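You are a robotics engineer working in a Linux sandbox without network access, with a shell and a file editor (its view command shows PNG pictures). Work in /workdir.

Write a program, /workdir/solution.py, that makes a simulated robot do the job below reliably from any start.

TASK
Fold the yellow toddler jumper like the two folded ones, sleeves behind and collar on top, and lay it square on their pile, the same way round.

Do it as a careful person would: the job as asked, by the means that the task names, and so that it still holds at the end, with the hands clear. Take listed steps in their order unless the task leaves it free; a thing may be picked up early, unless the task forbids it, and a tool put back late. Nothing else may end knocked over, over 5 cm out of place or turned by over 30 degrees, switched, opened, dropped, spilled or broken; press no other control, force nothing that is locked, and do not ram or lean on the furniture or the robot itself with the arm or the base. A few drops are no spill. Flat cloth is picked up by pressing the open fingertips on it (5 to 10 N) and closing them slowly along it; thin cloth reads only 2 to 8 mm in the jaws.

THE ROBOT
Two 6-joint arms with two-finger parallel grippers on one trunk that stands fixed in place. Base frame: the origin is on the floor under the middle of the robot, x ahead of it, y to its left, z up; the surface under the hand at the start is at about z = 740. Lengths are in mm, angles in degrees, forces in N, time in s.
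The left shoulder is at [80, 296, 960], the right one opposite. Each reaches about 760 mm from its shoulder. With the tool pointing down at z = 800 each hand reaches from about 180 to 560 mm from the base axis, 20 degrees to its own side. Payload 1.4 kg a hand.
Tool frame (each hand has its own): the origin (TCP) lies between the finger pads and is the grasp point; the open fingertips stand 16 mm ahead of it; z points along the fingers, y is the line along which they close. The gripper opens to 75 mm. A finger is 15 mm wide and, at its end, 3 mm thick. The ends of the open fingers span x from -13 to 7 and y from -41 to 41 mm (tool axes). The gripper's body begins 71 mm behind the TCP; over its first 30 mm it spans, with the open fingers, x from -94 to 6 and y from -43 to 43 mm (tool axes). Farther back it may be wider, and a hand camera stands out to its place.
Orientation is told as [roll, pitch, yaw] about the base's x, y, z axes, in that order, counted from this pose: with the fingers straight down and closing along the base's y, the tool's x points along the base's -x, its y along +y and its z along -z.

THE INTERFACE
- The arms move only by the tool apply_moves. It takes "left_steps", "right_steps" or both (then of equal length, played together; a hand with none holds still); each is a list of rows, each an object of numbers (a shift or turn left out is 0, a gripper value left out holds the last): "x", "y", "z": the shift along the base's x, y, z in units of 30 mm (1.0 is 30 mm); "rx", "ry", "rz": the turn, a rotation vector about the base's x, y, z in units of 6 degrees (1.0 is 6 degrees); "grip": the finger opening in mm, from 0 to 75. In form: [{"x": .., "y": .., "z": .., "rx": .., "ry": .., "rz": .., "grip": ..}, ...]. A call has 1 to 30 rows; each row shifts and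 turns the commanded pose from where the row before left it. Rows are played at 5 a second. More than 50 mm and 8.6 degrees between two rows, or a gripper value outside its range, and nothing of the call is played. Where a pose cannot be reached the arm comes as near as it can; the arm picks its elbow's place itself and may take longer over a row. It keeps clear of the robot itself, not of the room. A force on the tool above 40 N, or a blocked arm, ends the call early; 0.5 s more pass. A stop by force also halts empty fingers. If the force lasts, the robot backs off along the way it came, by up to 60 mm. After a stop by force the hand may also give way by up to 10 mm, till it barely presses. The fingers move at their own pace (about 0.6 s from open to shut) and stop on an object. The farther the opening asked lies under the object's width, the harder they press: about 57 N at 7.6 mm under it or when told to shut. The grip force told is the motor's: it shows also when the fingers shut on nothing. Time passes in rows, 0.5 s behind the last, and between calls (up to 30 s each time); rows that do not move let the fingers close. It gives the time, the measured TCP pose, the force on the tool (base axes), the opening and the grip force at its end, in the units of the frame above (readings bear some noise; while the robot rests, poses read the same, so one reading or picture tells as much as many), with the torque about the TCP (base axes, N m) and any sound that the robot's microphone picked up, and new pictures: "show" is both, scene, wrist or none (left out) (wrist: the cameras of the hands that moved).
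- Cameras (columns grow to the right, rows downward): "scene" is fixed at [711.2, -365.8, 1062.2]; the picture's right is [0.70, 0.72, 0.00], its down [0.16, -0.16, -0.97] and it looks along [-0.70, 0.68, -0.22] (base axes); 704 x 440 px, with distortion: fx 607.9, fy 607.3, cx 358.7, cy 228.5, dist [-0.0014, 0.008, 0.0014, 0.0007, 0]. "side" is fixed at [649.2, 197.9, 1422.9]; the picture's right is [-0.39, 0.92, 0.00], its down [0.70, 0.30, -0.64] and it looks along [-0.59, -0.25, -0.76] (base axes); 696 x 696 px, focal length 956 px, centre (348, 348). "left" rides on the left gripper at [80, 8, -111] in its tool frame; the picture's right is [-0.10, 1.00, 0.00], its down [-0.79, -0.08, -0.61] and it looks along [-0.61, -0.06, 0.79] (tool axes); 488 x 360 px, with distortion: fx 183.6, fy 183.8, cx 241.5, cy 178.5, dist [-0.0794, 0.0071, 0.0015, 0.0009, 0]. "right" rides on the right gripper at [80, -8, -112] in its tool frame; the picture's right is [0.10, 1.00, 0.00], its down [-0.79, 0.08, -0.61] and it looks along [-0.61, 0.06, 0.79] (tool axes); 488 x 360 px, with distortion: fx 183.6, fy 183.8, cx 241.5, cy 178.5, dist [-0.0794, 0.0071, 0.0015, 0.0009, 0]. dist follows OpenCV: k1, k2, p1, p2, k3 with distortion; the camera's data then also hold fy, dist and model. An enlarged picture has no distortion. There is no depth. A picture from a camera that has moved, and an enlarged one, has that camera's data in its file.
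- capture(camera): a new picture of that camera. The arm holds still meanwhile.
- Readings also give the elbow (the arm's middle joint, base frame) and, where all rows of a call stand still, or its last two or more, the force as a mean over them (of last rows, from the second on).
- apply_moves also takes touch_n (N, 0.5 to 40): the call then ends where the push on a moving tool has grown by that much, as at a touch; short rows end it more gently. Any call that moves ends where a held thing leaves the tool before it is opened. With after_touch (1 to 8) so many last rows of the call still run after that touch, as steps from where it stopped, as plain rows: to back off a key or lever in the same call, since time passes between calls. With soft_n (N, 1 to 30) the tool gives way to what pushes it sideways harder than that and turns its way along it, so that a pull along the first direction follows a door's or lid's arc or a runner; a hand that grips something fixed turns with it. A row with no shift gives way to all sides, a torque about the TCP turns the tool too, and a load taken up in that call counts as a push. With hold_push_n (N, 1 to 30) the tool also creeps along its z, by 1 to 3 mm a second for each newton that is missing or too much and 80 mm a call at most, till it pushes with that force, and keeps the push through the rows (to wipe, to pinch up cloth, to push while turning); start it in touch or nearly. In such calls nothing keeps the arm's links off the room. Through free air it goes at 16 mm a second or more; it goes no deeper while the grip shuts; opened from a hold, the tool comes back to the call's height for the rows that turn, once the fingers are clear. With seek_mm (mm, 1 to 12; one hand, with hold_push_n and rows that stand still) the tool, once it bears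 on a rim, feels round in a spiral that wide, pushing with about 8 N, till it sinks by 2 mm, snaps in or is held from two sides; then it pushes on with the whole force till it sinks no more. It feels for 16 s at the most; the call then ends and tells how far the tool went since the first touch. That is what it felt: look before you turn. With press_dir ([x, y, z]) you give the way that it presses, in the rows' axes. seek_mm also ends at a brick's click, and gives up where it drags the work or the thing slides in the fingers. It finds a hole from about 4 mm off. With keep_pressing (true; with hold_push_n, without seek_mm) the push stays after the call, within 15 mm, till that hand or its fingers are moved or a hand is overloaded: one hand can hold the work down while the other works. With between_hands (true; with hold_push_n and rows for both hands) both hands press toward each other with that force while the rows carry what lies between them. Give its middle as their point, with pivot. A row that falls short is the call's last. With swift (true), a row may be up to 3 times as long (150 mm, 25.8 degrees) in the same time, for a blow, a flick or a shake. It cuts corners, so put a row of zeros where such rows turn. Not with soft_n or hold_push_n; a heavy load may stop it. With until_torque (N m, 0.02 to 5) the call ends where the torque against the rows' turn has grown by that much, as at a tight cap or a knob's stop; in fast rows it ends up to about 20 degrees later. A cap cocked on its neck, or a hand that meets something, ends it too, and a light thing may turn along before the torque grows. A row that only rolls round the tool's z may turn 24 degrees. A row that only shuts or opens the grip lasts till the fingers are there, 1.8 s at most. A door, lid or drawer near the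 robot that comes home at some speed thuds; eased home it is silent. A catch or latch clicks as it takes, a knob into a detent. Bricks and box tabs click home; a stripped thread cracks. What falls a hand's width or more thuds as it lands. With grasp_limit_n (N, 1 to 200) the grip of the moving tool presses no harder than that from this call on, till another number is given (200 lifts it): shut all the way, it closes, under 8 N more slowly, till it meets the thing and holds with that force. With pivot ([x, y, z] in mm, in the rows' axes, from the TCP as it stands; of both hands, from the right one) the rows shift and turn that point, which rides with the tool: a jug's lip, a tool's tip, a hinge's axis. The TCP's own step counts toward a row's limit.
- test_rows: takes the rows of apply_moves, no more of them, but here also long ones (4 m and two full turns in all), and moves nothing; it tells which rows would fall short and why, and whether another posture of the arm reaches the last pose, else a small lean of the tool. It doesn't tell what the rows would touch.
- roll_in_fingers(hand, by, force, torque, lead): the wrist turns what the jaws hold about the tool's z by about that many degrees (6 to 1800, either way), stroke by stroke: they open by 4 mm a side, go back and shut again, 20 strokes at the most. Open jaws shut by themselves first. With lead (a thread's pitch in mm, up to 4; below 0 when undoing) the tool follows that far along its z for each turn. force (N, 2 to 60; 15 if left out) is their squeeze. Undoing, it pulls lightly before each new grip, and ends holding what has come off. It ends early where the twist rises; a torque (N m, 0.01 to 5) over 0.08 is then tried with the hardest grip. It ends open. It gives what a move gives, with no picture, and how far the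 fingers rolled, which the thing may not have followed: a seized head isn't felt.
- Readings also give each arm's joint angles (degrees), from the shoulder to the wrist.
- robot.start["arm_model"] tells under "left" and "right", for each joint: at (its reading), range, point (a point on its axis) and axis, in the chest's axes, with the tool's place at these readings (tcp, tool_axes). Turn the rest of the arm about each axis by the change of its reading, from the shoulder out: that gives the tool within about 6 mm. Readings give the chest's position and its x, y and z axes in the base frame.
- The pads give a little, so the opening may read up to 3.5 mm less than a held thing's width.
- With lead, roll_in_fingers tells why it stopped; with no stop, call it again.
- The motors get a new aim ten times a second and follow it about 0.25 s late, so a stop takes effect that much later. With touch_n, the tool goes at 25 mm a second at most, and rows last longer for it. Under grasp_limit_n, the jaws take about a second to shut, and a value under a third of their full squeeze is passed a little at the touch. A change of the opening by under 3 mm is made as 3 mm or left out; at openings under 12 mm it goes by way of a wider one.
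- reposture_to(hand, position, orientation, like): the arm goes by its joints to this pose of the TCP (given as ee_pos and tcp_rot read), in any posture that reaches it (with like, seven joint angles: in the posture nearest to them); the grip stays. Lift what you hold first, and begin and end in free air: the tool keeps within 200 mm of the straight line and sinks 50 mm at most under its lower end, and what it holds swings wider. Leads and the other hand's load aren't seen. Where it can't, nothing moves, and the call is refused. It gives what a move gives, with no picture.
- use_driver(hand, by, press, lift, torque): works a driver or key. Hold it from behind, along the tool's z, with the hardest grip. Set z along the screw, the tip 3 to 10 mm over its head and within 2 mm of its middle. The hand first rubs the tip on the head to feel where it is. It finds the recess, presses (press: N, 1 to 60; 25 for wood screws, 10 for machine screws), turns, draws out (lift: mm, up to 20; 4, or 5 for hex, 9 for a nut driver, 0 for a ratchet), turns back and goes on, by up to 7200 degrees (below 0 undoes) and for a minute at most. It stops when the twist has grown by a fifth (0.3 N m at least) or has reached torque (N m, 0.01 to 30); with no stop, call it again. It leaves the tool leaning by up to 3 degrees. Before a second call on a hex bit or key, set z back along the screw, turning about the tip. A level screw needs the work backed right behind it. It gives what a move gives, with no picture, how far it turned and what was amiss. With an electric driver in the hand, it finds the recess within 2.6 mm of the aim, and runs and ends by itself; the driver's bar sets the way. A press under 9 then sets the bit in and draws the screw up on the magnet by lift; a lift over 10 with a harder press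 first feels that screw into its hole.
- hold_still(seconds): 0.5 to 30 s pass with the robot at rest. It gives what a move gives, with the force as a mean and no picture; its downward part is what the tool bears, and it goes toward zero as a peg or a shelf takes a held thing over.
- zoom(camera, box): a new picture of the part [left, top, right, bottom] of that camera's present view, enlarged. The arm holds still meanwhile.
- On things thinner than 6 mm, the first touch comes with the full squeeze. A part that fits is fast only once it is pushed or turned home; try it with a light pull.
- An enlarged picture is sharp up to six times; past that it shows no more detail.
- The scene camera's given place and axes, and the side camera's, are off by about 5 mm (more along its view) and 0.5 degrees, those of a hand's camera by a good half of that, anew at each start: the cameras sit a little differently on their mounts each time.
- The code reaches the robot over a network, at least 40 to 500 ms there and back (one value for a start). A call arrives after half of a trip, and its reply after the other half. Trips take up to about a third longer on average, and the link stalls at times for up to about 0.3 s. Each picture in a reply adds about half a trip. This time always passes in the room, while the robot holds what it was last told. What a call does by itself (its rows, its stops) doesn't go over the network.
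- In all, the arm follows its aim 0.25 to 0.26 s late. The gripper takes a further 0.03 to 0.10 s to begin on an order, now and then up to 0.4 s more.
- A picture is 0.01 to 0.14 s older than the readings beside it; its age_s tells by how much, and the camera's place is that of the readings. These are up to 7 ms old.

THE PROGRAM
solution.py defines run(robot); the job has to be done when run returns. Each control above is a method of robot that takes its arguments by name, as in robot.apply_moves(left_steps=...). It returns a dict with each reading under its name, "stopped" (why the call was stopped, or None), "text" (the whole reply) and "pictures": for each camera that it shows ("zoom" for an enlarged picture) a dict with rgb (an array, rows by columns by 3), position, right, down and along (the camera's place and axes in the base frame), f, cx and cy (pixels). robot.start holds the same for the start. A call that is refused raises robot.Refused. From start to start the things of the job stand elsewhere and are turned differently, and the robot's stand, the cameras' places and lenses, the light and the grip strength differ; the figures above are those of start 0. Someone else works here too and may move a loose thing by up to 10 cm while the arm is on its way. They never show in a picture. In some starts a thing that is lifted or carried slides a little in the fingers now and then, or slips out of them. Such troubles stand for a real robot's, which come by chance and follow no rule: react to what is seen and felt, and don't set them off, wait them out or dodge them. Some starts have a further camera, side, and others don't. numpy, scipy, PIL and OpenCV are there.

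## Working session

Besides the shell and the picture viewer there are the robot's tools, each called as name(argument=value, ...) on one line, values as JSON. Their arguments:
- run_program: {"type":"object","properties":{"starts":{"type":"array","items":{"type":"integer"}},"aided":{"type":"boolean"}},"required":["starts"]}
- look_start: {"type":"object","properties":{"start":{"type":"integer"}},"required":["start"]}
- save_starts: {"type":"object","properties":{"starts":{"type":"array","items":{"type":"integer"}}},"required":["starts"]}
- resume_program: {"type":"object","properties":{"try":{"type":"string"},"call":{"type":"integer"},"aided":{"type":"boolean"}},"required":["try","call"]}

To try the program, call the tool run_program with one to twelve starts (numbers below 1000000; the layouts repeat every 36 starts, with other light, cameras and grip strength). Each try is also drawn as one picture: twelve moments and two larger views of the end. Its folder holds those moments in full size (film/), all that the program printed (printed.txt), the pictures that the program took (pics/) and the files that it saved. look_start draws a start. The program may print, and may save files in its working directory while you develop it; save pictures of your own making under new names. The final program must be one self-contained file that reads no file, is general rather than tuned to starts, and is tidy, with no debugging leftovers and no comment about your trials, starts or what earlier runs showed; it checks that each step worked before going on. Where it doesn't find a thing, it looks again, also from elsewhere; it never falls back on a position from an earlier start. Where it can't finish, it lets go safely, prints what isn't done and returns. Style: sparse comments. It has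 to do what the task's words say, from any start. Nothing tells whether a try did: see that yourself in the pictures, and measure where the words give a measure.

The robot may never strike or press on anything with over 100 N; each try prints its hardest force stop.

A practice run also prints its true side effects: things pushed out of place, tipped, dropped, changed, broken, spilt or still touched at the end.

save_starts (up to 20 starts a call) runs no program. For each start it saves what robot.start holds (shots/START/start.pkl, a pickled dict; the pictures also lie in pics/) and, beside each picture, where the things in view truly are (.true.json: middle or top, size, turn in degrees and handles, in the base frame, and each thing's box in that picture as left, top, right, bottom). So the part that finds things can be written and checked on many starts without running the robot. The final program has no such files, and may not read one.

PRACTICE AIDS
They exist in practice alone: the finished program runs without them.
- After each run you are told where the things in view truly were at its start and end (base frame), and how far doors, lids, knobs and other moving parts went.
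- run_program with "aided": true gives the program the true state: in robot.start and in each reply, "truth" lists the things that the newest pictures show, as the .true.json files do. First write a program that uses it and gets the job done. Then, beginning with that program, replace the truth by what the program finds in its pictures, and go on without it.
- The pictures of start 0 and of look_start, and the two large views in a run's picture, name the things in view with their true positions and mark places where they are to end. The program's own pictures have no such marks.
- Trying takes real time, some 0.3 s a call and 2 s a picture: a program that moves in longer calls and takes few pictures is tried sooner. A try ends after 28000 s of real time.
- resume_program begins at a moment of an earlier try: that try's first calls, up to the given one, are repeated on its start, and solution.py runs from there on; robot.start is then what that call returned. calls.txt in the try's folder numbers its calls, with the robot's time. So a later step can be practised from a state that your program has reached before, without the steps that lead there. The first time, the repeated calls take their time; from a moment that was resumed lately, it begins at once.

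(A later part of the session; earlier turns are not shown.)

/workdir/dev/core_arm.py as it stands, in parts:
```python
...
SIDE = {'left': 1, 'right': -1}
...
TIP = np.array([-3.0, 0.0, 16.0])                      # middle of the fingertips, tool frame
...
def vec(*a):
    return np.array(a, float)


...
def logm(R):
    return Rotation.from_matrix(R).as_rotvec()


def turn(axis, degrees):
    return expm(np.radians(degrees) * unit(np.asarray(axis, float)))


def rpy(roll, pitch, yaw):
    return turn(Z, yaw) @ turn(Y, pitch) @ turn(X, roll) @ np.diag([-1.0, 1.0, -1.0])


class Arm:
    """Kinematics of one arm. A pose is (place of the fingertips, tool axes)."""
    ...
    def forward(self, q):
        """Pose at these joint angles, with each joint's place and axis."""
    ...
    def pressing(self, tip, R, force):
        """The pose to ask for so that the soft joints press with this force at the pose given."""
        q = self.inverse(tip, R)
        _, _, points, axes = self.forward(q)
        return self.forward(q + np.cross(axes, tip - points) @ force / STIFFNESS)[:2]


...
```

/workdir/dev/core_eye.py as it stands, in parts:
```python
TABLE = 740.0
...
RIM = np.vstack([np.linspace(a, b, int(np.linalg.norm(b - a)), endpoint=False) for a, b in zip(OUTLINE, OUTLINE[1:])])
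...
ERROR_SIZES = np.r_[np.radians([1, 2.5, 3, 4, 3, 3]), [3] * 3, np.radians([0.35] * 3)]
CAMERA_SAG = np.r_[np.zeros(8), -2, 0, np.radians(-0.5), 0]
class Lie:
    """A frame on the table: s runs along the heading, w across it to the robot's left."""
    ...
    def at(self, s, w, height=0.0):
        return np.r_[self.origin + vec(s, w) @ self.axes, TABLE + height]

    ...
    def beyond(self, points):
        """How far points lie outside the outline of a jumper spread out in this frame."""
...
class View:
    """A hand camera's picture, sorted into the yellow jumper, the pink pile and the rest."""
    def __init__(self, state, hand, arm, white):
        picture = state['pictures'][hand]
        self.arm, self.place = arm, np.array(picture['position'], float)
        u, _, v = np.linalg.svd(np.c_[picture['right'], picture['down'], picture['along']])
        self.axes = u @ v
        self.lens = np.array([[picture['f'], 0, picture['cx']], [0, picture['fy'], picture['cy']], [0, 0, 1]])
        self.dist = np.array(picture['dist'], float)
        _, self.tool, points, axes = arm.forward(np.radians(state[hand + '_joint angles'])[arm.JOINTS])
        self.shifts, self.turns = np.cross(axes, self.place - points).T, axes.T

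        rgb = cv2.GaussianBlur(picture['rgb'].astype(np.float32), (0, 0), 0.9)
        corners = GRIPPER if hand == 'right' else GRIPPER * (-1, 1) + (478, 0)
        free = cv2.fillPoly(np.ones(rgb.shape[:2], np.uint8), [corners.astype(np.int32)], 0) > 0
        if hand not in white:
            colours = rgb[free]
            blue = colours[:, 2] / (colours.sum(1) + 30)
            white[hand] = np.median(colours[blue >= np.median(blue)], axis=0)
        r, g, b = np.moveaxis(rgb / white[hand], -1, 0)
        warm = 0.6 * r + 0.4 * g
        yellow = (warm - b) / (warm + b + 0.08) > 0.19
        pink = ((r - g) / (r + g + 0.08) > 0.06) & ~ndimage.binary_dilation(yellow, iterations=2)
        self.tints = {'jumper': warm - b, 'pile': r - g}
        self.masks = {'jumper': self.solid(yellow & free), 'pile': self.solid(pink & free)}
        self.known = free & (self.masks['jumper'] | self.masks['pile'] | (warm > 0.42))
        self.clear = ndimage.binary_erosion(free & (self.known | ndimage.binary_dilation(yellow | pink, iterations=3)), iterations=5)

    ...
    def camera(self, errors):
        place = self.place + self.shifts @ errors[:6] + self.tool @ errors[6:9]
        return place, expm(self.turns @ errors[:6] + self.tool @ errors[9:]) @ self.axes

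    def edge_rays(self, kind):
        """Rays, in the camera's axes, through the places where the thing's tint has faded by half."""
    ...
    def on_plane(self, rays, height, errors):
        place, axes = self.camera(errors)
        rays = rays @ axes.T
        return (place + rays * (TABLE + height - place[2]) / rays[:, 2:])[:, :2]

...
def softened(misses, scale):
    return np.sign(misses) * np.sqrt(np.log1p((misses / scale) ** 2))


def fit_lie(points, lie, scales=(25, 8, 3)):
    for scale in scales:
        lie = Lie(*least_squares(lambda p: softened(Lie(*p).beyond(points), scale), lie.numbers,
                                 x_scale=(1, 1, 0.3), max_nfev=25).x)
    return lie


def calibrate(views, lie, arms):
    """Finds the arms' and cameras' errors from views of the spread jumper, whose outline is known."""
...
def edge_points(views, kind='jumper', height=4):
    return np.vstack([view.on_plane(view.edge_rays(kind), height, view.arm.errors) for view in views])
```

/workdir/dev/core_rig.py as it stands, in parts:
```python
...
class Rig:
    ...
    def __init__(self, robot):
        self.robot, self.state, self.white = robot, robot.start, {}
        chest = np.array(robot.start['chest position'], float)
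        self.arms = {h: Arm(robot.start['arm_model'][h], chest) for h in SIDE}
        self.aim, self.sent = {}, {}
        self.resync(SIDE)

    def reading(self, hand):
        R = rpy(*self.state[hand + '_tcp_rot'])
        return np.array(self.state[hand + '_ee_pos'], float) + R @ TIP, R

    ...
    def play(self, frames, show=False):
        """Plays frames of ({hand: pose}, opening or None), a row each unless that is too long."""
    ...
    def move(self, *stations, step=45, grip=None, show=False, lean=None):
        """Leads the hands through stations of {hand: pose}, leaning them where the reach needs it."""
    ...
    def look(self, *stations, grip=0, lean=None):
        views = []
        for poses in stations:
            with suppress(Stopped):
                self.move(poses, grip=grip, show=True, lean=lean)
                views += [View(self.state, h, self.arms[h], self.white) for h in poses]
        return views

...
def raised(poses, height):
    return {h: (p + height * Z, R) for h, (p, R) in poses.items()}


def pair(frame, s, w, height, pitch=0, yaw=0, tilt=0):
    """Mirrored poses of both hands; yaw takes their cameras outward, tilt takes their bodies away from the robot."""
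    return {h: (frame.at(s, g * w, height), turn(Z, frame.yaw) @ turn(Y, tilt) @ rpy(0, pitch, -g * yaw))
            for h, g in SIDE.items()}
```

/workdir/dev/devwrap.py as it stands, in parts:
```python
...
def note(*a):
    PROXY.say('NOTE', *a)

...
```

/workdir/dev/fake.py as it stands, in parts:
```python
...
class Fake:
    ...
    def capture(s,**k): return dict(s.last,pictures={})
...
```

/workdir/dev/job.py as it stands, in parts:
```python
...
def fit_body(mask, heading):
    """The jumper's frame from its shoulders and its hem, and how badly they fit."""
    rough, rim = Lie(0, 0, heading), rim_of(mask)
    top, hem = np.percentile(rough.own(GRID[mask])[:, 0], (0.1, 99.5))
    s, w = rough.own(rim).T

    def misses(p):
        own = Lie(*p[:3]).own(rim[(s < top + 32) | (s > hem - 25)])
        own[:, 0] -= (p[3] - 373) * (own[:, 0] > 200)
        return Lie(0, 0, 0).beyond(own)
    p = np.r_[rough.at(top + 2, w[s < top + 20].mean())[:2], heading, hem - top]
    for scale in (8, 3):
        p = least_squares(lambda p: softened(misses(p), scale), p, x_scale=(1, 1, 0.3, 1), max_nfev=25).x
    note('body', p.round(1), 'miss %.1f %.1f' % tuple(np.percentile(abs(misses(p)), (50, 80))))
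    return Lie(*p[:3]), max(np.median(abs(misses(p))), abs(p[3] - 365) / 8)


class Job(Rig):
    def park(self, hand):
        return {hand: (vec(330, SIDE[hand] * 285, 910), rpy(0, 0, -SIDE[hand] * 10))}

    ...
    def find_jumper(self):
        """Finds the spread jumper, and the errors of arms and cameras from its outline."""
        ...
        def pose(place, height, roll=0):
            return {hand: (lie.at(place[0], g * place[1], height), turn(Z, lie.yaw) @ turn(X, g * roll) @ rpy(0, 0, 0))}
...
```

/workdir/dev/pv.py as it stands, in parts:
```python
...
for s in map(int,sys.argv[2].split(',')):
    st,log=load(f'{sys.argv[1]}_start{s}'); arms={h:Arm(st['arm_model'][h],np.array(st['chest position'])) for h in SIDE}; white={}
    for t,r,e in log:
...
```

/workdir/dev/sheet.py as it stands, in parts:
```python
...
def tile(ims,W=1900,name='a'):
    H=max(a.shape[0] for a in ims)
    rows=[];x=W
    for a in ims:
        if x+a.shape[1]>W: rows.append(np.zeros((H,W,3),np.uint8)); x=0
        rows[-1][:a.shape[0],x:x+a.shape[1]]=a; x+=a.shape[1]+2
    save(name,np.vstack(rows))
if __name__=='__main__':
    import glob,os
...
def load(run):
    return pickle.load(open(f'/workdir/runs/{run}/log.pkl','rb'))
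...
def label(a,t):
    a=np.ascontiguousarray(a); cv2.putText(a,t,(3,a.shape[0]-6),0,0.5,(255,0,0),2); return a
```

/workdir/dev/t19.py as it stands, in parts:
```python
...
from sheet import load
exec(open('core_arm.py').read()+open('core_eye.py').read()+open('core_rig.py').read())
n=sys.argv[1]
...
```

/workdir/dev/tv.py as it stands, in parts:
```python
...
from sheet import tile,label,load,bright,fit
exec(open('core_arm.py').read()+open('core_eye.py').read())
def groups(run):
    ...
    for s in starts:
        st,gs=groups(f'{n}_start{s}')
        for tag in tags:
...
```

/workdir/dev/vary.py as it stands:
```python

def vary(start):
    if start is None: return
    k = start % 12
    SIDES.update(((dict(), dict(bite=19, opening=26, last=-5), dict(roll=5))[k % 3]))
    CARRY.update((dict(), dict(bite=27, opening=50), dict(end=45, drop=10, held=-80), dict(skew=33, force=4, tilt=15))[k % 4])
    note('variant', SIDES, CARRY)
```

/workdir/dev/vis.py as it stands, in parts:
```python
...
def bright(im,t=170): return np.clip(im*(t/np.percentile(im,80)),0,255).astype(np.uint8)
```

View /workdir/v/a.png

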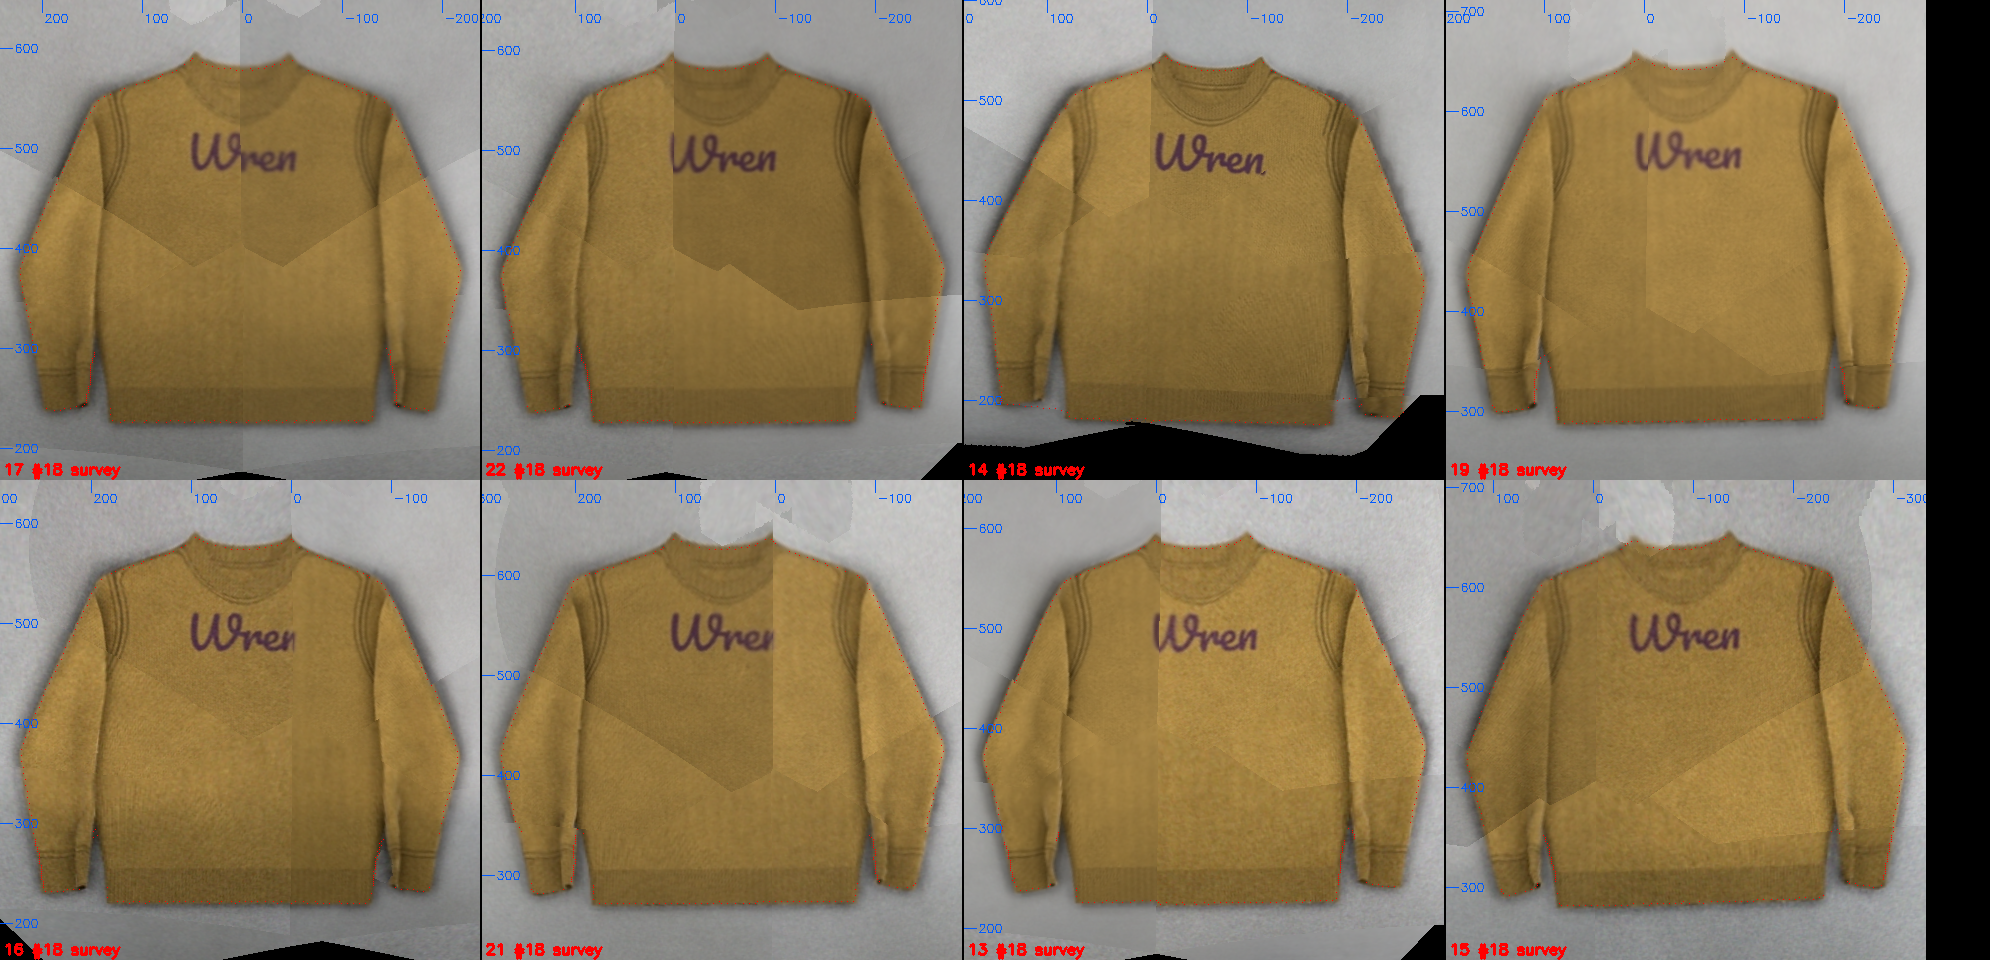

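```bash
cd /workdir/dev && cat > t20.py <<'E'
import sys
from sheet import load
exec(open('core_arm.py').read()+open('core_eye.py').read()+open('core_rig.py').read())
n=sys.argv[1]
for s in sys.argv[2].split(','):
    st,log=load(f'{n}_start{s}')
    arms={h:Arm(st['arm_model'][h],np.array(st['chest position'])) for h in SIDE}; white={}
    print('start',s)
    V=[(i,h,View(r,h,arms[h],white),r) for i,(t,r,e) in enumerate(log[:9],1) for h in SIDE if h in r['pictures']]
    truth=[t for t in st['truth'] if t['name'].startswith('yellow')][0]
    good=[v for i,h,v,r in V if i not in eval(sys.argv[3])]
    lie=fit_lie(edge_points(good),Lie(truth['neck'][0],truth['neck'][1],180))
    lie,miss=calibrate(good,lie,list(arms.values()))
    print(lie.numbers.round(1),truth['neck'],round(miss,2),[np.degrees(a.errors[:6]).round(1) for a in arms.values()])
    for i,h,v,r in V:
        P=v.on_plane(v.edge_rays('jumper'),4,v.arm.errors); m=abs(lie.beyond(P))
        R=rpy(*r[h+'_tcp_rot']); p=np.array(r[h+'_ee_pos'])+R@TIP; sent=r['job']['sent'][h]
        print(i,h[0],len(P),'miss %.1f'%np.median(m),'age',r['pictures'][h].get('age_s'),'err',(p-sent[0]).round(0),np.degrees(logm(R@sent[1].T)).round(1),'q',r[h+'_joint angles'])
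E
python3 t20.py 025 12,14 "(3,4)" | cut -c1-200; grep -B3 -A6 blocked ../runs/025_start12/log.txt | cut -c1-220 | head -30
```

```text
start 12
[646.1  65.4 181.5] [646.0, 50.0, 742.0] 1.14 [array([-0.3, -0. ,  0.2,  2.1,  2.3, -0.5]), array([ 1. , -3.1,  4.7, -7.5, -2.1, -0.1])]
1 l 207 miss 1.1 age 0.026 err [-0.  1.  0.] [ 0.   0.4 -0.1] q [29.1, 18.9, 0.0, 86.7, 74.7, 89.8, 29.0]
1 r 196 miss 2.3 age 0.017 err [1. 1. 2.] [ 0.1 -0.1 -0.4] q [29.4, 18.9, 0.0, 86.3, 74.6, 90.0, 29.7]
2 l 198 miss 0.6 age 0.041 err [ 2. -1.  4.] [ 0.1 -0.7 -0. ] q [12.6, 42.6, 0.0, 52.5, 81.2, 90.2, 12.6]
2 r 138 miss 1.9 age 0.032 err [-3.  0.  3.] [-0.1 -0.5 -0.4] q [12.7, 40.8, 0.0, 55.7, 80.0, 90.2, 13.1]
3 l 132 miss 5.6 age 0.017 err [ 0.  0. -2.] [0.3 0.3 0.1] q [21.5, 56.6, 0.0, 33.0, 76.8, 89.5, -3.4]
3 r 126 miss 26.8 age 0.041 err [ 1. -3.  6.] [ 0.  -0.7 -0.2] q [21.3, 54.5, 0.0, 35.3, 75.5, 89.6, -3.5]
4 l 158 miss 15.2 age 0.033 err [-1.  4.  4.] [-0.1  0.1 -0.1] q [26.3, -3.8, 0.0, 124.8, 31.7, 102.7, 23.2]
4 r 158 miss 54.9 age 0.024 err [5. 5. 4.] [ 1.1 -0.8  0.4] q [39.1, 6.8, 0.0, 114.0, 33.7, 107.9, 34.9]
5 l 83 miss 0.2 age 0.044 err [1. 2. 0.] [ 0.4 -0.5 -0.3] q [5.2, 12.7, 0.0, 122.3, 52.8, 84.7, 34.5]
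5 r 149 miss 2.0 age 0.035 err [-1. -0.  0.] [-0.3 -0.2  0.1] q [20.1, 15.4, 0.0, 118.8, 52.3, 82.7, 49.5]
6 l 127 miss 1.2 age 0.045 err [1. 0. 2.] [ 0.3 -0.2 -0. ] q [4.5, 8.3, 0.0, 127.3, 20.6, 71.3, -36.6]
6 r 125 miss 3.0 age 0.035 err [-0. -0.  0.] [-0.1  0.2 -0. ] q [18.1, 10.8, 0.0, 125.2, 16.9, 76.9, -23.7]
7 l 140 miss 0.5 age 0.017 err [-1. -1.  0.] [-0.4  0.2  0.3] q [21.4, 25.4, 0.0, 102.1, 52.5, 89.6, -68.3]
7 r 142 miss 0.5 age 0.041 err [-0. -1.  2.] [ 0.3  0.2 -0.3] q [31.3, 32.3, 0.0, 91.2, 56.6, 89.6, -58.4]
8 l 85 miss 0.6 age 0.014 err [-1. -2.  1.] [ 0.2 -0.1 -0.2] q [6.4, 50.3, 0.0, 52.9, 71.6, 50.5, -82.0]
8 r 88 miss 3.1 age 0.038 err [-3.  1.  4.] [-0.5  0.5 -0.1] q [15.1, 51.9, 0.0, 49.7, 66.7, 52.0, -70.5]
9 l 66 miss 1.9 age 0.015 err [-0.  0.  3.] [-0.3 -0.2 -0.2] q [17.2, 40.3, 0.0, 83.3, 17.5, 100.7, 13.4]
9 r 88 miss 6.2 age 0.039 err [ 0. -2.  4.] [ 0.2 -0.3  0.1] q [25.4, 46.9, 0.0, 71.2, 24.4, 105.9, 19.9]
start 14
[548.8 -68.7 177.5] [546.0, -50.0, 742.0] 0.88 [array([ 1.9, -0.5, -0.1, -2.5, -0.7,  0.9]), array([-2.2,  1.6, -1.7,  4.4, -1.1,  0.3])]
1 l 207 miss 1.0 age 0.09 err [-1. -0.  1.] [ 0.1 -0.   0.3] q [29.4, 18.7, 0.0, 86.9, 74.6, 90.1, 29.8]
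1 r 244 miss 0.7 age 0.072 err [-1. -0.  1.] [ 0.2  0.2 -0.1] q [29.3, 18.4, 0.0, 87.1, 74.5, 89.8, 29.4]
2 l 77 miss 0.5 age 0.069 err [-2.  1.  1.] [0.3 0.3 0.3] q [12.5, 42.5, 0.0, 53.4, 81.5, 90.2, 12.8]
2 r 129 miss 0.5 age 0.085 err [1. 1. 2.] [ 0.3 -0.8  0. ] q [12.5, 41.6, 0.0, 54.7, 79.8, 89.9, 12.5]
3 l 74 miss 2.0 age 0.085 err [1. 1. 7.] [-0.1 -0.5  0.4] q [21.4, 55.2, 0.0, 33.8, 76.6, 89.5, -3.2]
3 r 127 miss 6.8 age 0.101 err [-2. -3. -8.] [-0.6  1.2 -0.2] q [21.4, 56.5, 0.0, 34.6, 76.3, 89.5, -3.4]
4 l 121 miss 32.2 age 0.091 err [ 1. -1. -4.] [-0.3 -0.2 -0.3] q [40.0, 7.9, 0.0, 114.4, 33.5, 108.5, 35.8]
4 r 102 miss 42.6 age 0.073 err [ 0. -1.  4.] [-0.1  0.4 -0.1] q [25.6, -3.5, 0.0, 124.6, 31.8, 102.4, 22.7]
5 l 126 miss 1.1 age 0.095 err [ 1. -1.  2.] [ 0.2 -0.5 -0.3] q [21.3, 15.8, 0.0, 117.8, 52.3, 82.6, 50.6]
5 r 123 miss 1.0 age 0.076 err [-0.  1.  0.] [-0.1 -0.3  0.4] q [4.3, 12.5, 0.0, 122.6, 52.9, 84.5, 33.5]
6 l 112 miss 1.4 age 0.092 err [ 0. -1. -0.] [0.  0.3 0.1] q [19.4, 11.4, 0.0, 124.6, 16.6, 77.5, -22.4]
6 r 126 miss 0.9 age 0.074 err [ 0. -0.  2.] [-0.3  0.  -0.2] q [3.2, 8.3, 0.0, 127.3, 21.2, 70.8, -37.7]
7 l 143 miss 0.4 age 0.095 err [-1.  1.  0.] [-0.3 -0.   0.5] q [32.2, 32.8, 0.0, 90.7, 56.3, 89.7, -57.3]
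7 r 134 miss 0.5 age 0.077 err [-1. -0.  1.] [ 0.2 -0.2 -0.4] q [20.4, 24.8, 0.0, 102.8, 52.2, 89.8, -69.2]
8 l 35 miss 0.9 age 0.083 err [-1. -1.  3.] [ 0.2 -0.1  0.3] q [15.7, 52.3, 0.0, 49.2, 65.6, 52.0, -69.6]
8 r 66 miss 1.0 age 0.099 err [-2.  1. -1.] [-0.3  0.2  0.2] q [5.6, 50.6, 0.0, 52.8, 72.4, 50.4, -83.0]
9 l 40 miss 3.2 age 0.087 err [-1.  1.  1.] [-0.  -0.2 -0. ] q [26.2, 47.8, 0.0, 70.1, 25.0, 106.6, 20.7]
9 r 52 miss 0.9 age 0.102 err [-0. -1.  3.] [ 0.2 -0.2  0.2] q [16.5, 39.8, 0.0, 84.2, 16.9, 100.3, 12.7]
#27 turn_over apply_moves t=60.6 real 312 
    l 8 tip [ 673.2  164.6 1134.4] [49.1, -47.6, -89.8] err [-3.7 -2.7 -0.2] F [-2.8, 0.9, -2.7] w 2.5 56.1
    r 8 tip [ 727.1  -75.3 1079.9] [-66.0, -41.3, 120.3] err [ -3.6   2.  -16.3] F [-4.2, 0.6, -1.1] w 2.3 56.6
#28 turn_over apply_moves t=67.6 real 374 stopped in row 28 (right hand): the arm was blocked; the commanded pose is now the measured one
    l 28 tip [345.5  87.2 838.6] [-1.5, -38.2, -63.4] err [ 3.2 -9.7  9.4] F [0.9, 0.1, 0.4] w 2.4 56.0
    r 28 tip [ 378.6 -142.3  815.9] [7.4, -30.6, 81.9] err [-11.8   3.3  -5.6] F [-0.4, -0.5, -0.7] w 2.2 56.1
    | stops so far: 1
NOTE STOP stopped in row 28 (right hand): the arm was blocked; the commanded pose is now the measured one
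#29 set_down apply_moves t=68.5 real 385 
    l 1 tip [346.6  87.2 836.1] [-1.2, -38.1, -63.4] err [0.7 0.4 1.5] F [-0.4, 0.4, 0.9] w 2.4 55.7
    | stops so far: 1
#30 set_down apply_moves t=69.6 real 396 
    l 2 tip [346.8  87.6 836.1] [-1.2, -38.1, -63.4] err [0.9 0.8 1.5] F [0.0, 0.1, 0.3] w 36.4 0.1
    r 2 tip [ 385.5 -141.9  817.8] [6.3, -30.5, 82.3] err [5.5 0.1 4.4] F [-1.0, -1.5, -0.8] w 36.2 0.1
```

```bash
cd /workdir/dev && cat > t21.py <<'E'
import sys
from sheet import load,tile,label,bright,fit
exec(open('core_arm.py').read()+open('core_eye.py').read()+open('core_rig.py').read())
n=sys.argv[1]; ims=[]
for s in sys.argv[2].split(','):
    st,log=load(f'{n}_start{s}')
    arms={h:Arm(st['arm_model'][h],np.array(st['chest position'])) for h in SIDE}; white={}
    V=[(i,h,View(r,h,arms[h],white),r) for i,(t,r,e) in enumerate(log[:9],1) for h in SIDE if h in r['pictures']]
    truth=[t for t in st['truth'] if t['name'].startswith('yellow')][0]
    good=[v for i,h,v,r in V if i not in (3,4)]
    lie=fit_lie(edge_points(good),Lie(truth['neck'][0],truth['neck'][1],180))
    lie,miss=calibrate(good,lie,list(arms.values()))
    for i,h,v,r in V:
        if i not in (3,4): continue
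        a=np.ascontiguousarray(bright(r['pictures'][h]['rgb'],150))
        place,axes=v.camera(v.arm.errors)
        P=np.array([lie.at(s_,g*w,4) for s_,w in RIM[::6] for g in (1,-1)]); L=(P-place)@axes; L=L[(L[:,2]>20)&(np.hypot(L[:,0],L[:,1])<2*L[:,2])]
        for u in cv2.projectPoints(L,np.zeros(3),np.zeros(3),v.lens,v.dist)[0][:,0]: cv2.circle(a,tuple(int(x) for x in u),1,(0,0,255),-1)
        rays=v.edge_rays('jumper')
        for u in cv2.projectPoints(rays,np.zeros(3),np.zeros(3),v.lens,v.dist)[0][:,0]: cv2.circle(a,tuple(int(x) for x in u),1,(255,0,0),-1)
        ims.append(label(np.ascontiguousarray(a[::-1,::-1]),f'{s} #{i} {h}'))
tile(ims,1990)
E
python3 t21.py 025 12,14
```

```text
(no output)
```

View /workdir/v/a.png

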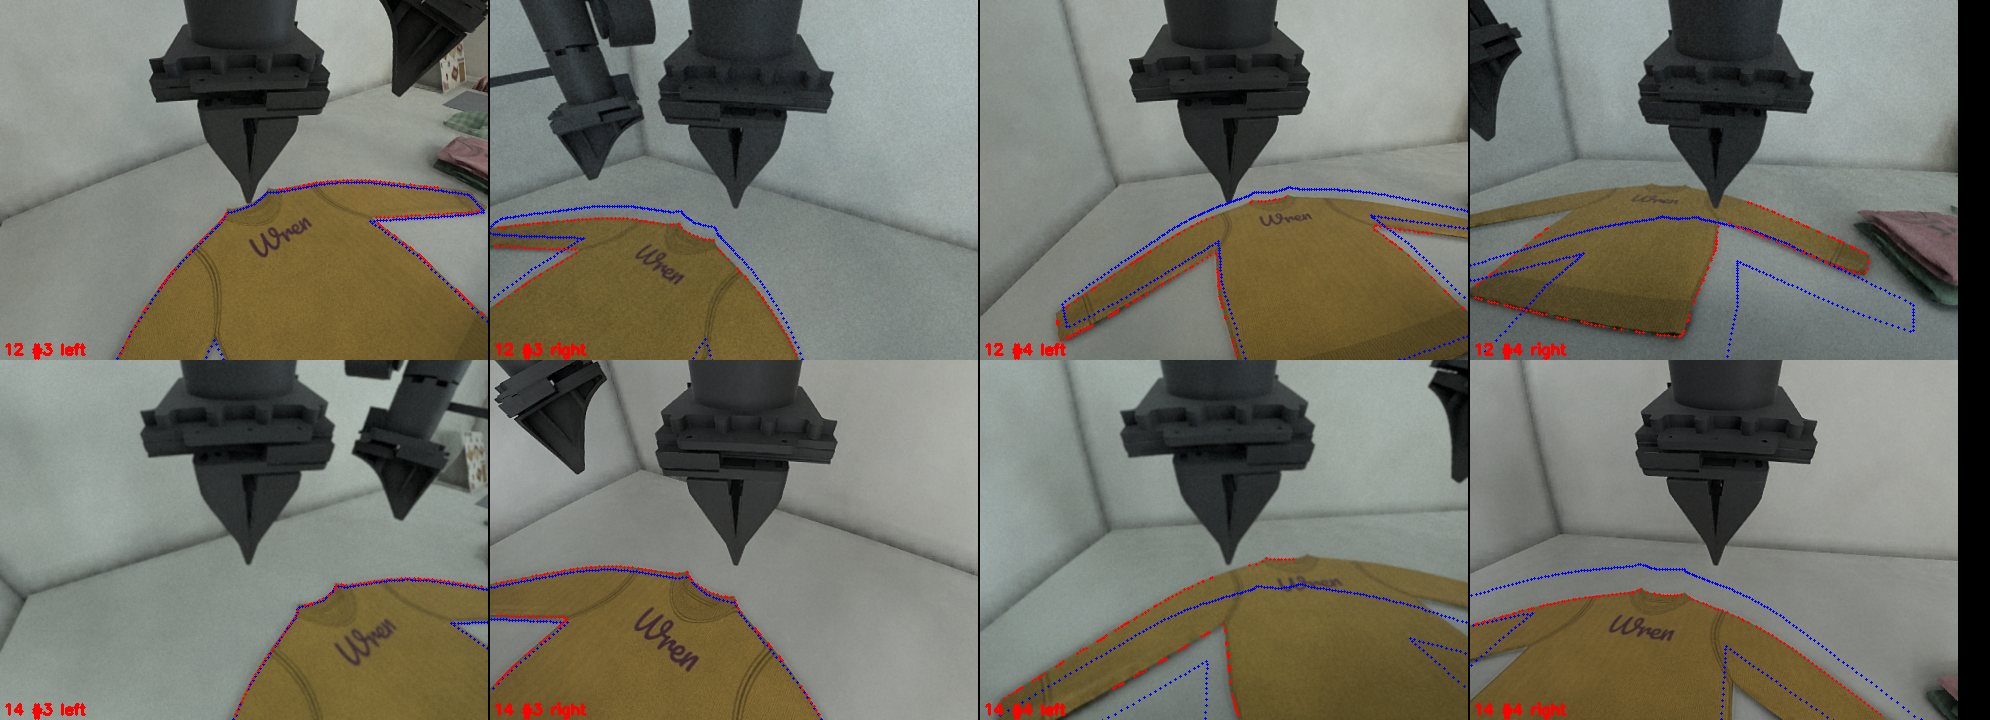

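```bash
cd /workdir/dev && cat > t22.py <<'E'
import sys
from sheet import load
exec(open('core_arm.py').read()+open('core_eye.py').read()+open('core_rig.py').read())
n=sys.argv[1]
for s in sys.argv[2].split(','):
    st,log=load(f'{n}_start{s}')
    arms={h:Arm(st['arm_model'][h],np.array(st['chest position'])) for h in SIDE}; white={}
    V=[(i,h,View(r,h,arms[h],white),r) for i,(t,r,e) in enumerate(log[:9],1) for h in SIDE if h in r['pictures']]
    truth=[t for t in st['truth'] if t['name'].startswith('yellow')][0]
    good=[v for i,h,v,r in V if i not in (3,4)]
    lie=fit_lie(edge_points(good),Lie(truth['neck'][0],truth['neck'][1],180))
    lie,miss=calibrate(good,lie,list(arms.values()))
    print('start',s,round(miss,2),[np.degrees(a.errors[:6]).round(1) for a in arms.values()])
    for i,h,v,r in V:
        rays=v.edge_rays('jumper')
        f=lambda d: lie.beyond(v.on_plane(rays,4,v.arm.errors+np.r_[d,np.zeros(6)]))
        m0=np.median(abs(f(np.zeros(6))))
        if m0<4: continue
        o=[]
        for j in range(6):
            ds=np.radians(np.arange(-14,14.1,0.25)); ms=[np.median(abs(f(np.eye(6)[j]*d))) for d in ds]
            o.append('%.1f:%.1f'%(np.degrees(ds[np.argmin(ms)]),min(ms)))
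        d=np.zeros(6)
        for sc in (40,15,5,2): d=least_squares(lambda d:np.r_[softened(f(d),sc),d/0.1],d,x_scale=0.01).x
        print(' ',i,h[0],'miss %.1f'%m0,o,'all',np.degrees(d).round(1),'%.1f'%np.median(abs(f(d))),'q',r[h+'_joint angles'])
E
python3 t22.py 025 12,13,14,15,16,17,18,20,23 | cut -c1-250
```

```text
start 12 1.14 [array([-0.3, -0. ,  0.2,  2.1,  2.3, -0.5]), array([ 1. , -3.1,  4.7, -7.5, -2.1, -0.1])]
  3 l miss 5.6 ['0.8:4.4', '0.5:1.2', '0.5:1.4', '0.5:1.5', '0.8:3.4', '-1.0:1.7'] all [-0.1 -2.8  5.6 -2.6  0.3  0.2] 0.3 q [21.5, 56.6, 0.0, 33.0, 76.8, 89.5, -3.4]
  3 r miss 26.8 ['-4.0:21.1', '-2.5:2.8', '-2.8:1.8', '-4.0:4.4', '-2.5:20.0', '3.7:13.4'] all [ 1.6 -7.8 11.4 -7.6  1.8  2. ] 0.6 q [21.3, 54.5, 0.0, 35.3, 75.5, 89.6, -3.5]
  4 l miss 15.2 ['-4.2:9.8', '-2.2:1.8', '-1.5:1.3', '-2.5:3.8', '2.0:9.5', '-3.2:9.2'] all [ 0.4 -1.1 -0.4 -0.6  0.4 -0.1] 0.5 q [26.3, -3.8, 0.0, 124.8, 31.7, 102.7, 23.2]
  4 r miss 54.9 ['-5.0:36.2', '14.0:9.2', '7.8:3.9', '11.0:7.7', '-10.8:39.5', '-14.0:38.6'] all [ -5.9 -14.3  18.1  -2.8 -10.   -4. ] 1.3 q [39.1, 6.8, 0.0, 114.0, 33.7, 107.9, 34.9]
  9 r miss 6.2 ['1.2:2.2', '0.5:5.1', '0.5:5.4', '0.2:4.6', '-2.5:1.9', '-0.2:5.3'] all [ 0.8 -0.5  0.7  0.5  0.8  1.7] 0.3 q [25.4, 46.9, 0.0, 71.2, 24.4, 105.9, 19.9]
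start 13 0.61 [array([-0.7,  0.9, -1. ,  2.6, -0.4,  1.8]), array([ 1.4,  0.6, -1.3,  1. ,  0.9, -3.4])]
  4 l miss 13.2 ['-2.5:3.3', '-2.5:2.0', '-2.5:4.7', '-2.0:7.7', '1.8:3.6', '-2.5:9.0'] all [-0.2  0.  -1.6  0.3  0.2 -0.7] 0.4 q [40.8, 9.0, 0.0, 111.5, 35.7, 108.9, 36.9]
start 14 0.88 [array([ 1.9, -0.5, -0.1, -2.5, -0.7,  0.9]), array([-2.2,  1.6, -1.7,  4.4, -1.1,  0.3])]
  3 r miss 6.8 ['2.0:4.0', '0.8:1.5', '0.8:0.8', '1.0:1.1', '0.8:4.9', '-1.0:2.5'] all [-0.3 -1.4  2.2  0.   0.3  0. ] 0.3 q [21.4, 56.5, 0.0, 34.6, 76.3, 89.5, -3.4]
  4 l miss 32.2 ['6.8:7.6', '5.8:3.4', '5.2:0.4', '8.5:11.3', '-4.0:11.0', '6.5:24.4'] all [ 0.6 -0.3  6.8 -2.1  1.1  0.1] 0.2 q [40.0, 7.9, 0.0, 114.4, 33.5, 108.5, 35.8]
  4 r miss 42.6 ['-11.0:10.3', '-5.5:4.4', '-4.2:2.6', '-6.5:2.1', '7.0:21.4', '11.0:21.8'] all [-1.7 -2.6 -2.1 -0.8 -1.3 -2.2] 0.2 q [25.6, -3.5, 0.0, 124.6, 31.8, 102.4, 22.7]
start 15 0.63 [array([-0.7, -0. , -0.3,  1.3,  1.4,  1.5]), array([ 1.7,  0.3, -1. , -2. ,  0.7, -2.4])]
  4 r miss 15.8 ['1.0:13.0', '1.8:1.5', '1.2:1.4', '2.2:2.2', '-0.8:10.8', '3.0:10.1'] all [ 0.1 -1.3  2.7 -0.7  0.1 -0.2] 0.5 q [24.6, -4.0, 0.0, 126.7, 30.1, 101.9, 21.4]
start 16 0.65 [array([ 0.9, -0.1,  0.6,  1.4,  1.4, -0.3]), array([ 0.4,  0.6, -0.8,  3.6,  0.5,  0.1])]
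  3 l miss 4.0 ['1.5:2.7', '0.2:1.1', '0.2:1.3', '0.5:1.3', '0.2:2.8', '-0.8:1.1'] all [-0.2 -3.8  7.2 -3.7  0.1 -0.2] 0.3 q [21.2, 55.9, 0.0, 33.8, 76.3, 89.6, -3.5]
  4 r miss 18.6 ['-5.0:8.7', '-3.5:1.2', '-3.5:2.0', '-4.8:8.0', '2.8:13.3', '-0.8:16.1'] all [-0.1 -0.2 -3.4  0.7  0.2  0.1] 0.2 q [40.7, 9.0, 0.0, 111.9, 35.9, 109.1, 36.8]
start 17 0.66 [array([ 0.3,  0.2, -0.1,  0.4,  0.4,  1.9]), array([-0. , -0. , -0.1,  0.1, -1.4, -3.2])]
start 18 0.83 [array([ 2.4, -0.2, -0. , -3.4,  1.3,  0.9]), array([-2.1,  0.7, -0.4,  1.7, -1.5, -2.9])]
  4 l miss 32.7 ['5.2:11.1', '4.0:4.3', '4.0:1.7', '7.3:4.7', '-3.2:11.4', '6.0:28.6'] all [ 1.  -0.1  5.3 -0.8  2.   0.8] 0.2 q [40.7, 8.6, 0.0, 114.8, 33.7, 108.9, 36.5]
start 20 0.7 [array([ 1.5,  0.3, -0.3,  0.8,  2.3,  0.4]), array([ 0.8,  0.7, -0.9,  1.9,  1.4, -2.3])]
start 23 0.78 [array([ 2.3, -0. , -0.7, -1.4, -0. , -2.2]), array([-2. ,  1. , -0.6,  3. , -2.6, -4.4])]
  3 r miss 5.6 ['2.5:2.5', '0.5:1.4', '0.5:1.9', '0.5:2.2', '0.8:3.4', '-1.0:1.7'] all [-0.2 -1.1  1.4  0.4  0.7  0.1] 0.3 q [21.3, 55.0, 0.0, 35.7, 75.7, 89.5, -3.1]
  4 r miss 38.6 ['-6.5:4.7', '-4.0:3.8', '-2.8:3.2', '-4.2:4.6', '4.8:12.5', '8.8:22.7'] all [-0.7 -0.8 -2.4  0.3 -0.1 -0.6] 0.2 q [25.4, -3.4, 0.0, 125.1, 31.2, 102.5, 22.4]
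```

```bash
cd /workdir/dev && cat > t23.py <<'E'
import sys,pickle,os
from sheet import load
from multiprocessing import Pool
exec(open('core_arm.py').read()+open('core_eye.py').read()+open('core_rig.py').read())
def comp(arm,q):
    """6x3: joint offsets for unit wrist offsets with the TCP kept"""
    tip,R,points,axes=arm.forward(q); J=np.cross(axes,tip-R@TIP-points).T
    return np.vstack([-np.linalg.solve(J[:,:3],J[:,3:]),np.eye(3)])
def comp6(arm,q,frame):
    tip,R,points,axes=arm.forward(q); J=np.vstack([np.cross(axes,tip-R@TIP-points).T,axes.T])
    return np.linalg.solve(J,np.vstack([np.zeros((3,3)),R if frame=='tool' else np.eye(3)]))
def one(s):
    st,log=load(f'{sys.argv[1]}_start{s}')
    arms={h:Arm(st['arm_model'][h],np.array(st['chest position'])) for h in SIDE}; white={}
    Q=lambda r,h:np.radians(r[h+'_joint angles'])[Arm.JOINTS]
    states=[st]+[r for t,r,e in log[:9]]
    V=[(i,h,View(r,h,arms[h],white),Q(r,h),Q(states[i-1],h)) for i,r in enumerate(states) if i for h in SIDE if h in r['pictures']]
    rays=[v[2].edge_rays('jumper') for v in V]
    truth=[t for t in st['truth'] if t['name'].startswith('yellow')][0]
    lie=fit_lie(edge_points([v[2] for v in V]),Lie(truth['neck'][0],truth['neck'][1],180))
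    out=['start %s'%s]
    for name,f in (('const',lambda a,q,qp:np.zeros((6,3))),('now',lambda a,q,qp:comp(a,q)),('prev',lambda a,q,qp:comp(a,qp)),('half',lambda a,q,qp:(comp(a,qp)+comp(a,q))/2),
                   ('tool now',lambda a,q,qp:comp6(a,q,'tool')),('tool prev',lambda a,q,qp:comp6(a,qp,'tool')),('base now',lambda a,q,qp:comp6(a,q,'base')),('base prev',lambda a,q,qp:comp6(a,qp,'base'))):
        C=[f(arms[h],q,qp) for i,h,v,q,qp in V]
        size=np.r_[ERROR_SIZES if name=='const' else np.r_[np.radians([.5,.5,.5,1,1,1]),ERROR_SIZES[6:]],np.radians([3,3,3])]
        def ms(p):
            E=dict(zip(SIDE,p[3:].reshape(2,-1)*size)); L=Lie(*p[:3])
            return [L.beyond(v.on_plane(r,4,E[h][:12]+CAMERA_SAG+np.r_[c@E[h][12:],np.zeros(6)])) for (i,h,v,q,qp),r,c in zip(V,rays,C)]
        p=np.r_[lie.numbers,np.zeros(30)]
        for sc in (25,10,4,2): p=least_squares(lambda p:np.r_[0.5*softened(np.concatenate(ms(p)),sc),p[3:]],p,max_nfev=12).x
        m=ms(p)
        out.append('  %-10s %.2f  '%(name,np.median(abs(np.concatenate(m))))+' '.join('%.0f'%np.median(abs(x)) for x in m)+'  '+str([np.degrees(e[[0,1,2,3,4,5,12,13,14]]).round(1).tolist() for e in p[3:].reshape(2,-1)*size][1]))
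    return '\n'.join(out)
if __name__=='__main__':
    with Pool(4) as P: print('\n'.join(P.map(one,sys.argv[2].split(','))))
E
nproc; OMP_NUM_THREADS=1 python3 t23.py 025 12,14,18,23
```

```text
2
start 12
  const      1.49  1 3 2 2 1 28 13 58 0 1 1 3 0 1 1 5 1 1  [1.9, -2.0, 4.2, -8.8, -1.9, 0.8, 0.0, 0.0, 0.0]
  now        1.56  1 2 1 2 1 28 13 58 0 1 1 1 0 1 1 5 1 1  [1.7, -0.9, 1.3, -6.1, -4.1, -0.2, 0.7, 3.0, 2.0]
  prev       1.28  1 1 2 1 4 28 1 48 1 0 2 1 1 0 1 6 3 1  [2.4, -1.5, 0.8, -3.5, 0.8, -2.6, -3.8, -1.4, 3.9]
  half       1.61  1 2 1 5 9 29 1 52 0 1 1 2 1 0 1 12 8 1  [1.6, -1.4, 0.7, -3.0, -1.2, -0.7, -3.7, 0.4, 2.2]
  tool now   1.69  1 1 2 5 1 29 13 58 0 1 1 4 1 1 0 10 1 1  [2.1, -1.2, 0.6, -4.6, -1.8, -0.0, 0.2, -2.1, 1.4]
  tool prev  1.46  1 2 1 2 3 17 2 17 0 1 1 1 1 1 1 3 1 9  [-0.5, -1.6, -0.1, -2.1, -3.8, -2.7, 0.9, -5.1, 2.2]
  base now   1.29  1 2 0 3 1 32 14 61 0 1 1 6 1 1 0 5 1 1  [2.1, -1.0, 1.1, -5.0, -2.9, 2.2, -0.9, -3.1, 1.5]
  base prev  1.33  1 2 1 3 4 17 1 9 1 1 2 1 0 1 1 1 0 1  [0.1, -1.9, 0.3, -0.1, -1.5, -0.4, 3.4, -5.1, -0.6]
start 14
  const      1.12  1 1 1 1 0 5 32 42 1 1 1 1 1 1 2 1 1 0  [-2.8, 1.9, -2.4, 5.1, -1.1, -0.0, 0.0, 0.0, 0.0]
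  now        0.94  1 1 1 2 1 2 28 43 1 1 2 1 1 0 1 1 1 1  [-1.6, 1.0, -0.9, 5.2, -0.4, -0.5, -2.6, -1.0, 0.2]
  prev       1.08  1 1 0 2 1 18 27 2 1 2 0 1 0 3 1 1 1 35  [-0.7, -0.9, -0.2, -0.7, -0.5, -1.6, 5.7, 0.7, 1.9]
  half       0.85  1 1 0 0 0 5 26 44 1 1 0 1 0 1 1 1 1 2  [-1.1, 1.2, -1.2, 4.6, 0.2, -0.7, -1.2, -1.1, 0.9]
  tool now   1.12  1 1 1 1 1 6 32 42 1 2 2 1 0 1 1 1 1 1  [-2.1, 1.3, -1.3, 4.2, -0.9, 0.0, -0.2, -0.8, 0.2]
  tool prev  1.10  1 1 0 1 2 6 19 5 1 1 1 0 0 1 1 7 3 30  [-0.4, 0.1, -0.3, 0.5, 0.7, 0.3, 0.1, 3.4, 0.3]
  base now   0.95  1 1 1 1 1 4 31 42 1 0 1 1 1 1 1 1 1 1  [-1.7, 1.4, -1.6, 4.8, -1.1, 0.0, -0.2, -1.6, -0.5]
  base prev  1.12  1 1 1 1 3 2 16 2 1 1 0 2 1 0 1 4 3 16  [-0.8, 0.3, -0.2, 0.0, 1.0, -1.3, 0.7, 4.0, -1.8]
start 18
  const      0.90  1 1 1 1 1 1 33 1 1 1 1 1 1 1 2 2 3 0  [-2.4, 0.7, -0.4, 2.0, -1.5, -3.0, 0.0, 0.0, 0.0]
  now        0.90  1 1 1 0 1 1 26 1 1 1 1 2 1 0 5 1 1 0  [-1.7, 0.0, 0.5, 2.3, -1.3, -1.0, -2.0, -0.3, -1.8]
  prev       1.03  1 1 10 0 1 1 0 1 3 1 1 2 2 2 3 1 15 0  [-0.3, 0.4, -0.6, 2.2, -1.2, -2.5, -0.3, -0.3, -0.2]
  half       0.84  1 1 1 0 2 1 26 1 1 1 0 2 1 1 2 1 1 1  [-1.2, 0.3, -0.6, 2.5, -0.3, -1.5, -1.0, -1.2, -1.4]
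  tool now   0.93  1 1 1 1 1 1 31 1 1 1 1 1 1 1 2 2 1 1  [-2.1, 0.5, -0.1, 1.7, -1.6, -0.4, 0.0, -0.3, -2.6]
  tool prev  0.79  1 1 0 0 1 1 13 1 1 1 0 2 1 1 0 1 0 0  [-2.1, 0.6, -0.6, 2.1, -1.5, -2.7, -0.1, -0.1, 0.0]
  base now   0.90  1 1 1 1 1 1 30 1 1 1 1 1 0 1 2 1 1 2  [-1.5, 0.2, 0.1, 1.8, -2.1, -2.4, -0.9, -1.4, -0.1]
  base prev  1.04  2 1 1 0 2 1 3 1 1 0 1 2 1 1 1 1 6 1  [-1.3, 0.6, -0.7, 2.0, -2.0, -1.6, -0.6, -0.4, 1.2]
start 23
  const      0.83  1 1 1 1 1 4 1 38 1 1 2 1 0 1 1 2 1 0  [-2.5, 1.4, -1.2, 3.6, -2.8, -4.9, 0.0, 0.0, 0.0]
  now        0.93  1 1 1 1 1 3 1 40 1 2 2 1 1 0 2 1 1 2  [-2.0, 0.8, -0.1, 3.4, -2.6, -1.3, -1.7, -0.1, -2.8]
  prev       0.96  1 1 1 4 1 2 1 1 1 6 1 7 0 1 1 5 1 0  [-0.3, 1.2, -0.7, -1.0, 0.6, -1.4, 4.7, -2.5, -3.7]
  half       0.98  1 1 1 1 0 18 1 2 1 4 1 2 1 1 1 2 1 20  [-0.6, -0.1, -0.3, -1.7, -0.2, -0.9, 7.8, -1.1, -3.4]
  tool now   0.80  1 1 1 1 1 7 1 38 1 2 2 0 0 1 1 2 1 4  [-1.5, 0.6, -0.1, 2.3, -2.1, -0.7, 0.5, 0.4, -3.5]
  tool prev  0.92  1 1 1 2 1 5 1 1 1 1 1 1 0 1 1 2 1 8  [-0.3, 0.7, 0.1, 0.2, -0.7, -0.4, -0.5, 2.3, -3.0]
  base now   0.73  1 0 1 1 0 4 1 39 2 1 1 1 0 0 1 1 0 2  [-1.8, 1.0, -0.6, 3.1, -3.0, -3.4, -0.7, -1.2, 0.7]
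  base prev  1.01  1 1 0 2 2 6 1 2 2 0 1 1 1 1 1 1 1 13  [-1.0, -0.3, 0.7, 0.0, -2.1, -3.1, -0.9, 2.1, 0.6]
```

```bash
cd /workdir/dev && cat > x5.py <<'E'

def _do(self):
    r = self.robot
    for a in ((330, 125, 205), (470, 200, 190), (530, 115, 170, -10, 25), (365, 135, 160, -30, 0)):
        self.look(pair(Lie(0, 0, 0), *a))
        if a[0] in (530, 365):
            for h in SIDE: r.capture(camera=h)
            r.hold_still(seconds=2)
            for h in SIDE: r.capture(camera=h)
            self.play([(dict(self.aim), 0)], show=True)
            self.play([(raised(self.aim, 3), 0), (dict(self.aim), 0)], show=True)
    self.look(pair(Lie(0, 0, 0), 530, 115, 170, -10, 25))
    self.move(pair(Lie(0, 0, 0), 365, 135, 160, -30, 0), step=12, show=True)
    self.look(pair(Lie(0, 0, 0), 330, 125, 205))
    self.find_jumper()
    self.move({**self.park('left'), **self.park('right')})
    f, arm = Lie(self.lie.origin[0] - 150, -20, 12), self.arms['right']
    for skew in (24, 28, 32, 36, 40, 44):
        R = turn(Z, f.yaw) @ turn(X, skew) @ rpy(0, 0, -90)
        heel = R @ (vec(-100, 0, -46) - TIP)
        low = min(heel[2], (R @ vec(-5, 0, 0))[2])
        at = lambda z: (f.at(0, 52, z - low), R)
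        self.move({'right': at(30)}, grip=20, lean=f.lean)
        self.play([({'right': arm.pressing(*at(z), -k * 5 * Z)}, 20) for z, k in ((15, 0), (8, 0), (3, 0), (2, 0.3), (2, 0.6), (2, 1), (2, 1), (2, 1))])
        p, R1 = self.pose('right')
        R1 = turn(Z, -f.yaw) @ R1
        note('probe', skew, 'true skew %.1f' % np.degrees(np.arcsin(-R1[2, 0] * -1)), 'tip z %.1f' % (p[2] - TABLE), 'heel z %.1f' % ((p + R1 @ (vec(-100, 0, -46) - TIP))[2] - TABLE), self.state['right_ft_force'], self.state['right_wrist_torque'])
        self.move({'right': at(30)}, lean=f.lean)
Job.do = _do
E
cat core_arm.py core_eye.py core_rig.py job.py devwrap.py vary.py x5.py > ../solution.py; V=1 python3 fake.py 12 2>&1 | tail -12 | cut -c1-200
```

```text
NOTE variant {'s': 178, 'shift': -5, 'roll': 20, 'top': 52, 'last': 2, 'limit': 14, 'bite': 27, 'opening': 32} {'tilt': 8, 'bite': 35, 'opening': 56, 'force': 5, 'skew': 31, 'held': -76, 'end': 30, 'd
NOTE FAILED AttributeError("'Fake' object has no attribute 'hold_still'") [('_do', 843), ('call', 760)]
start 12
FAILED 5 AttributeError("'Fake' object has no attribute 'hold_still'") ['call']
  time 5 calls 3
```

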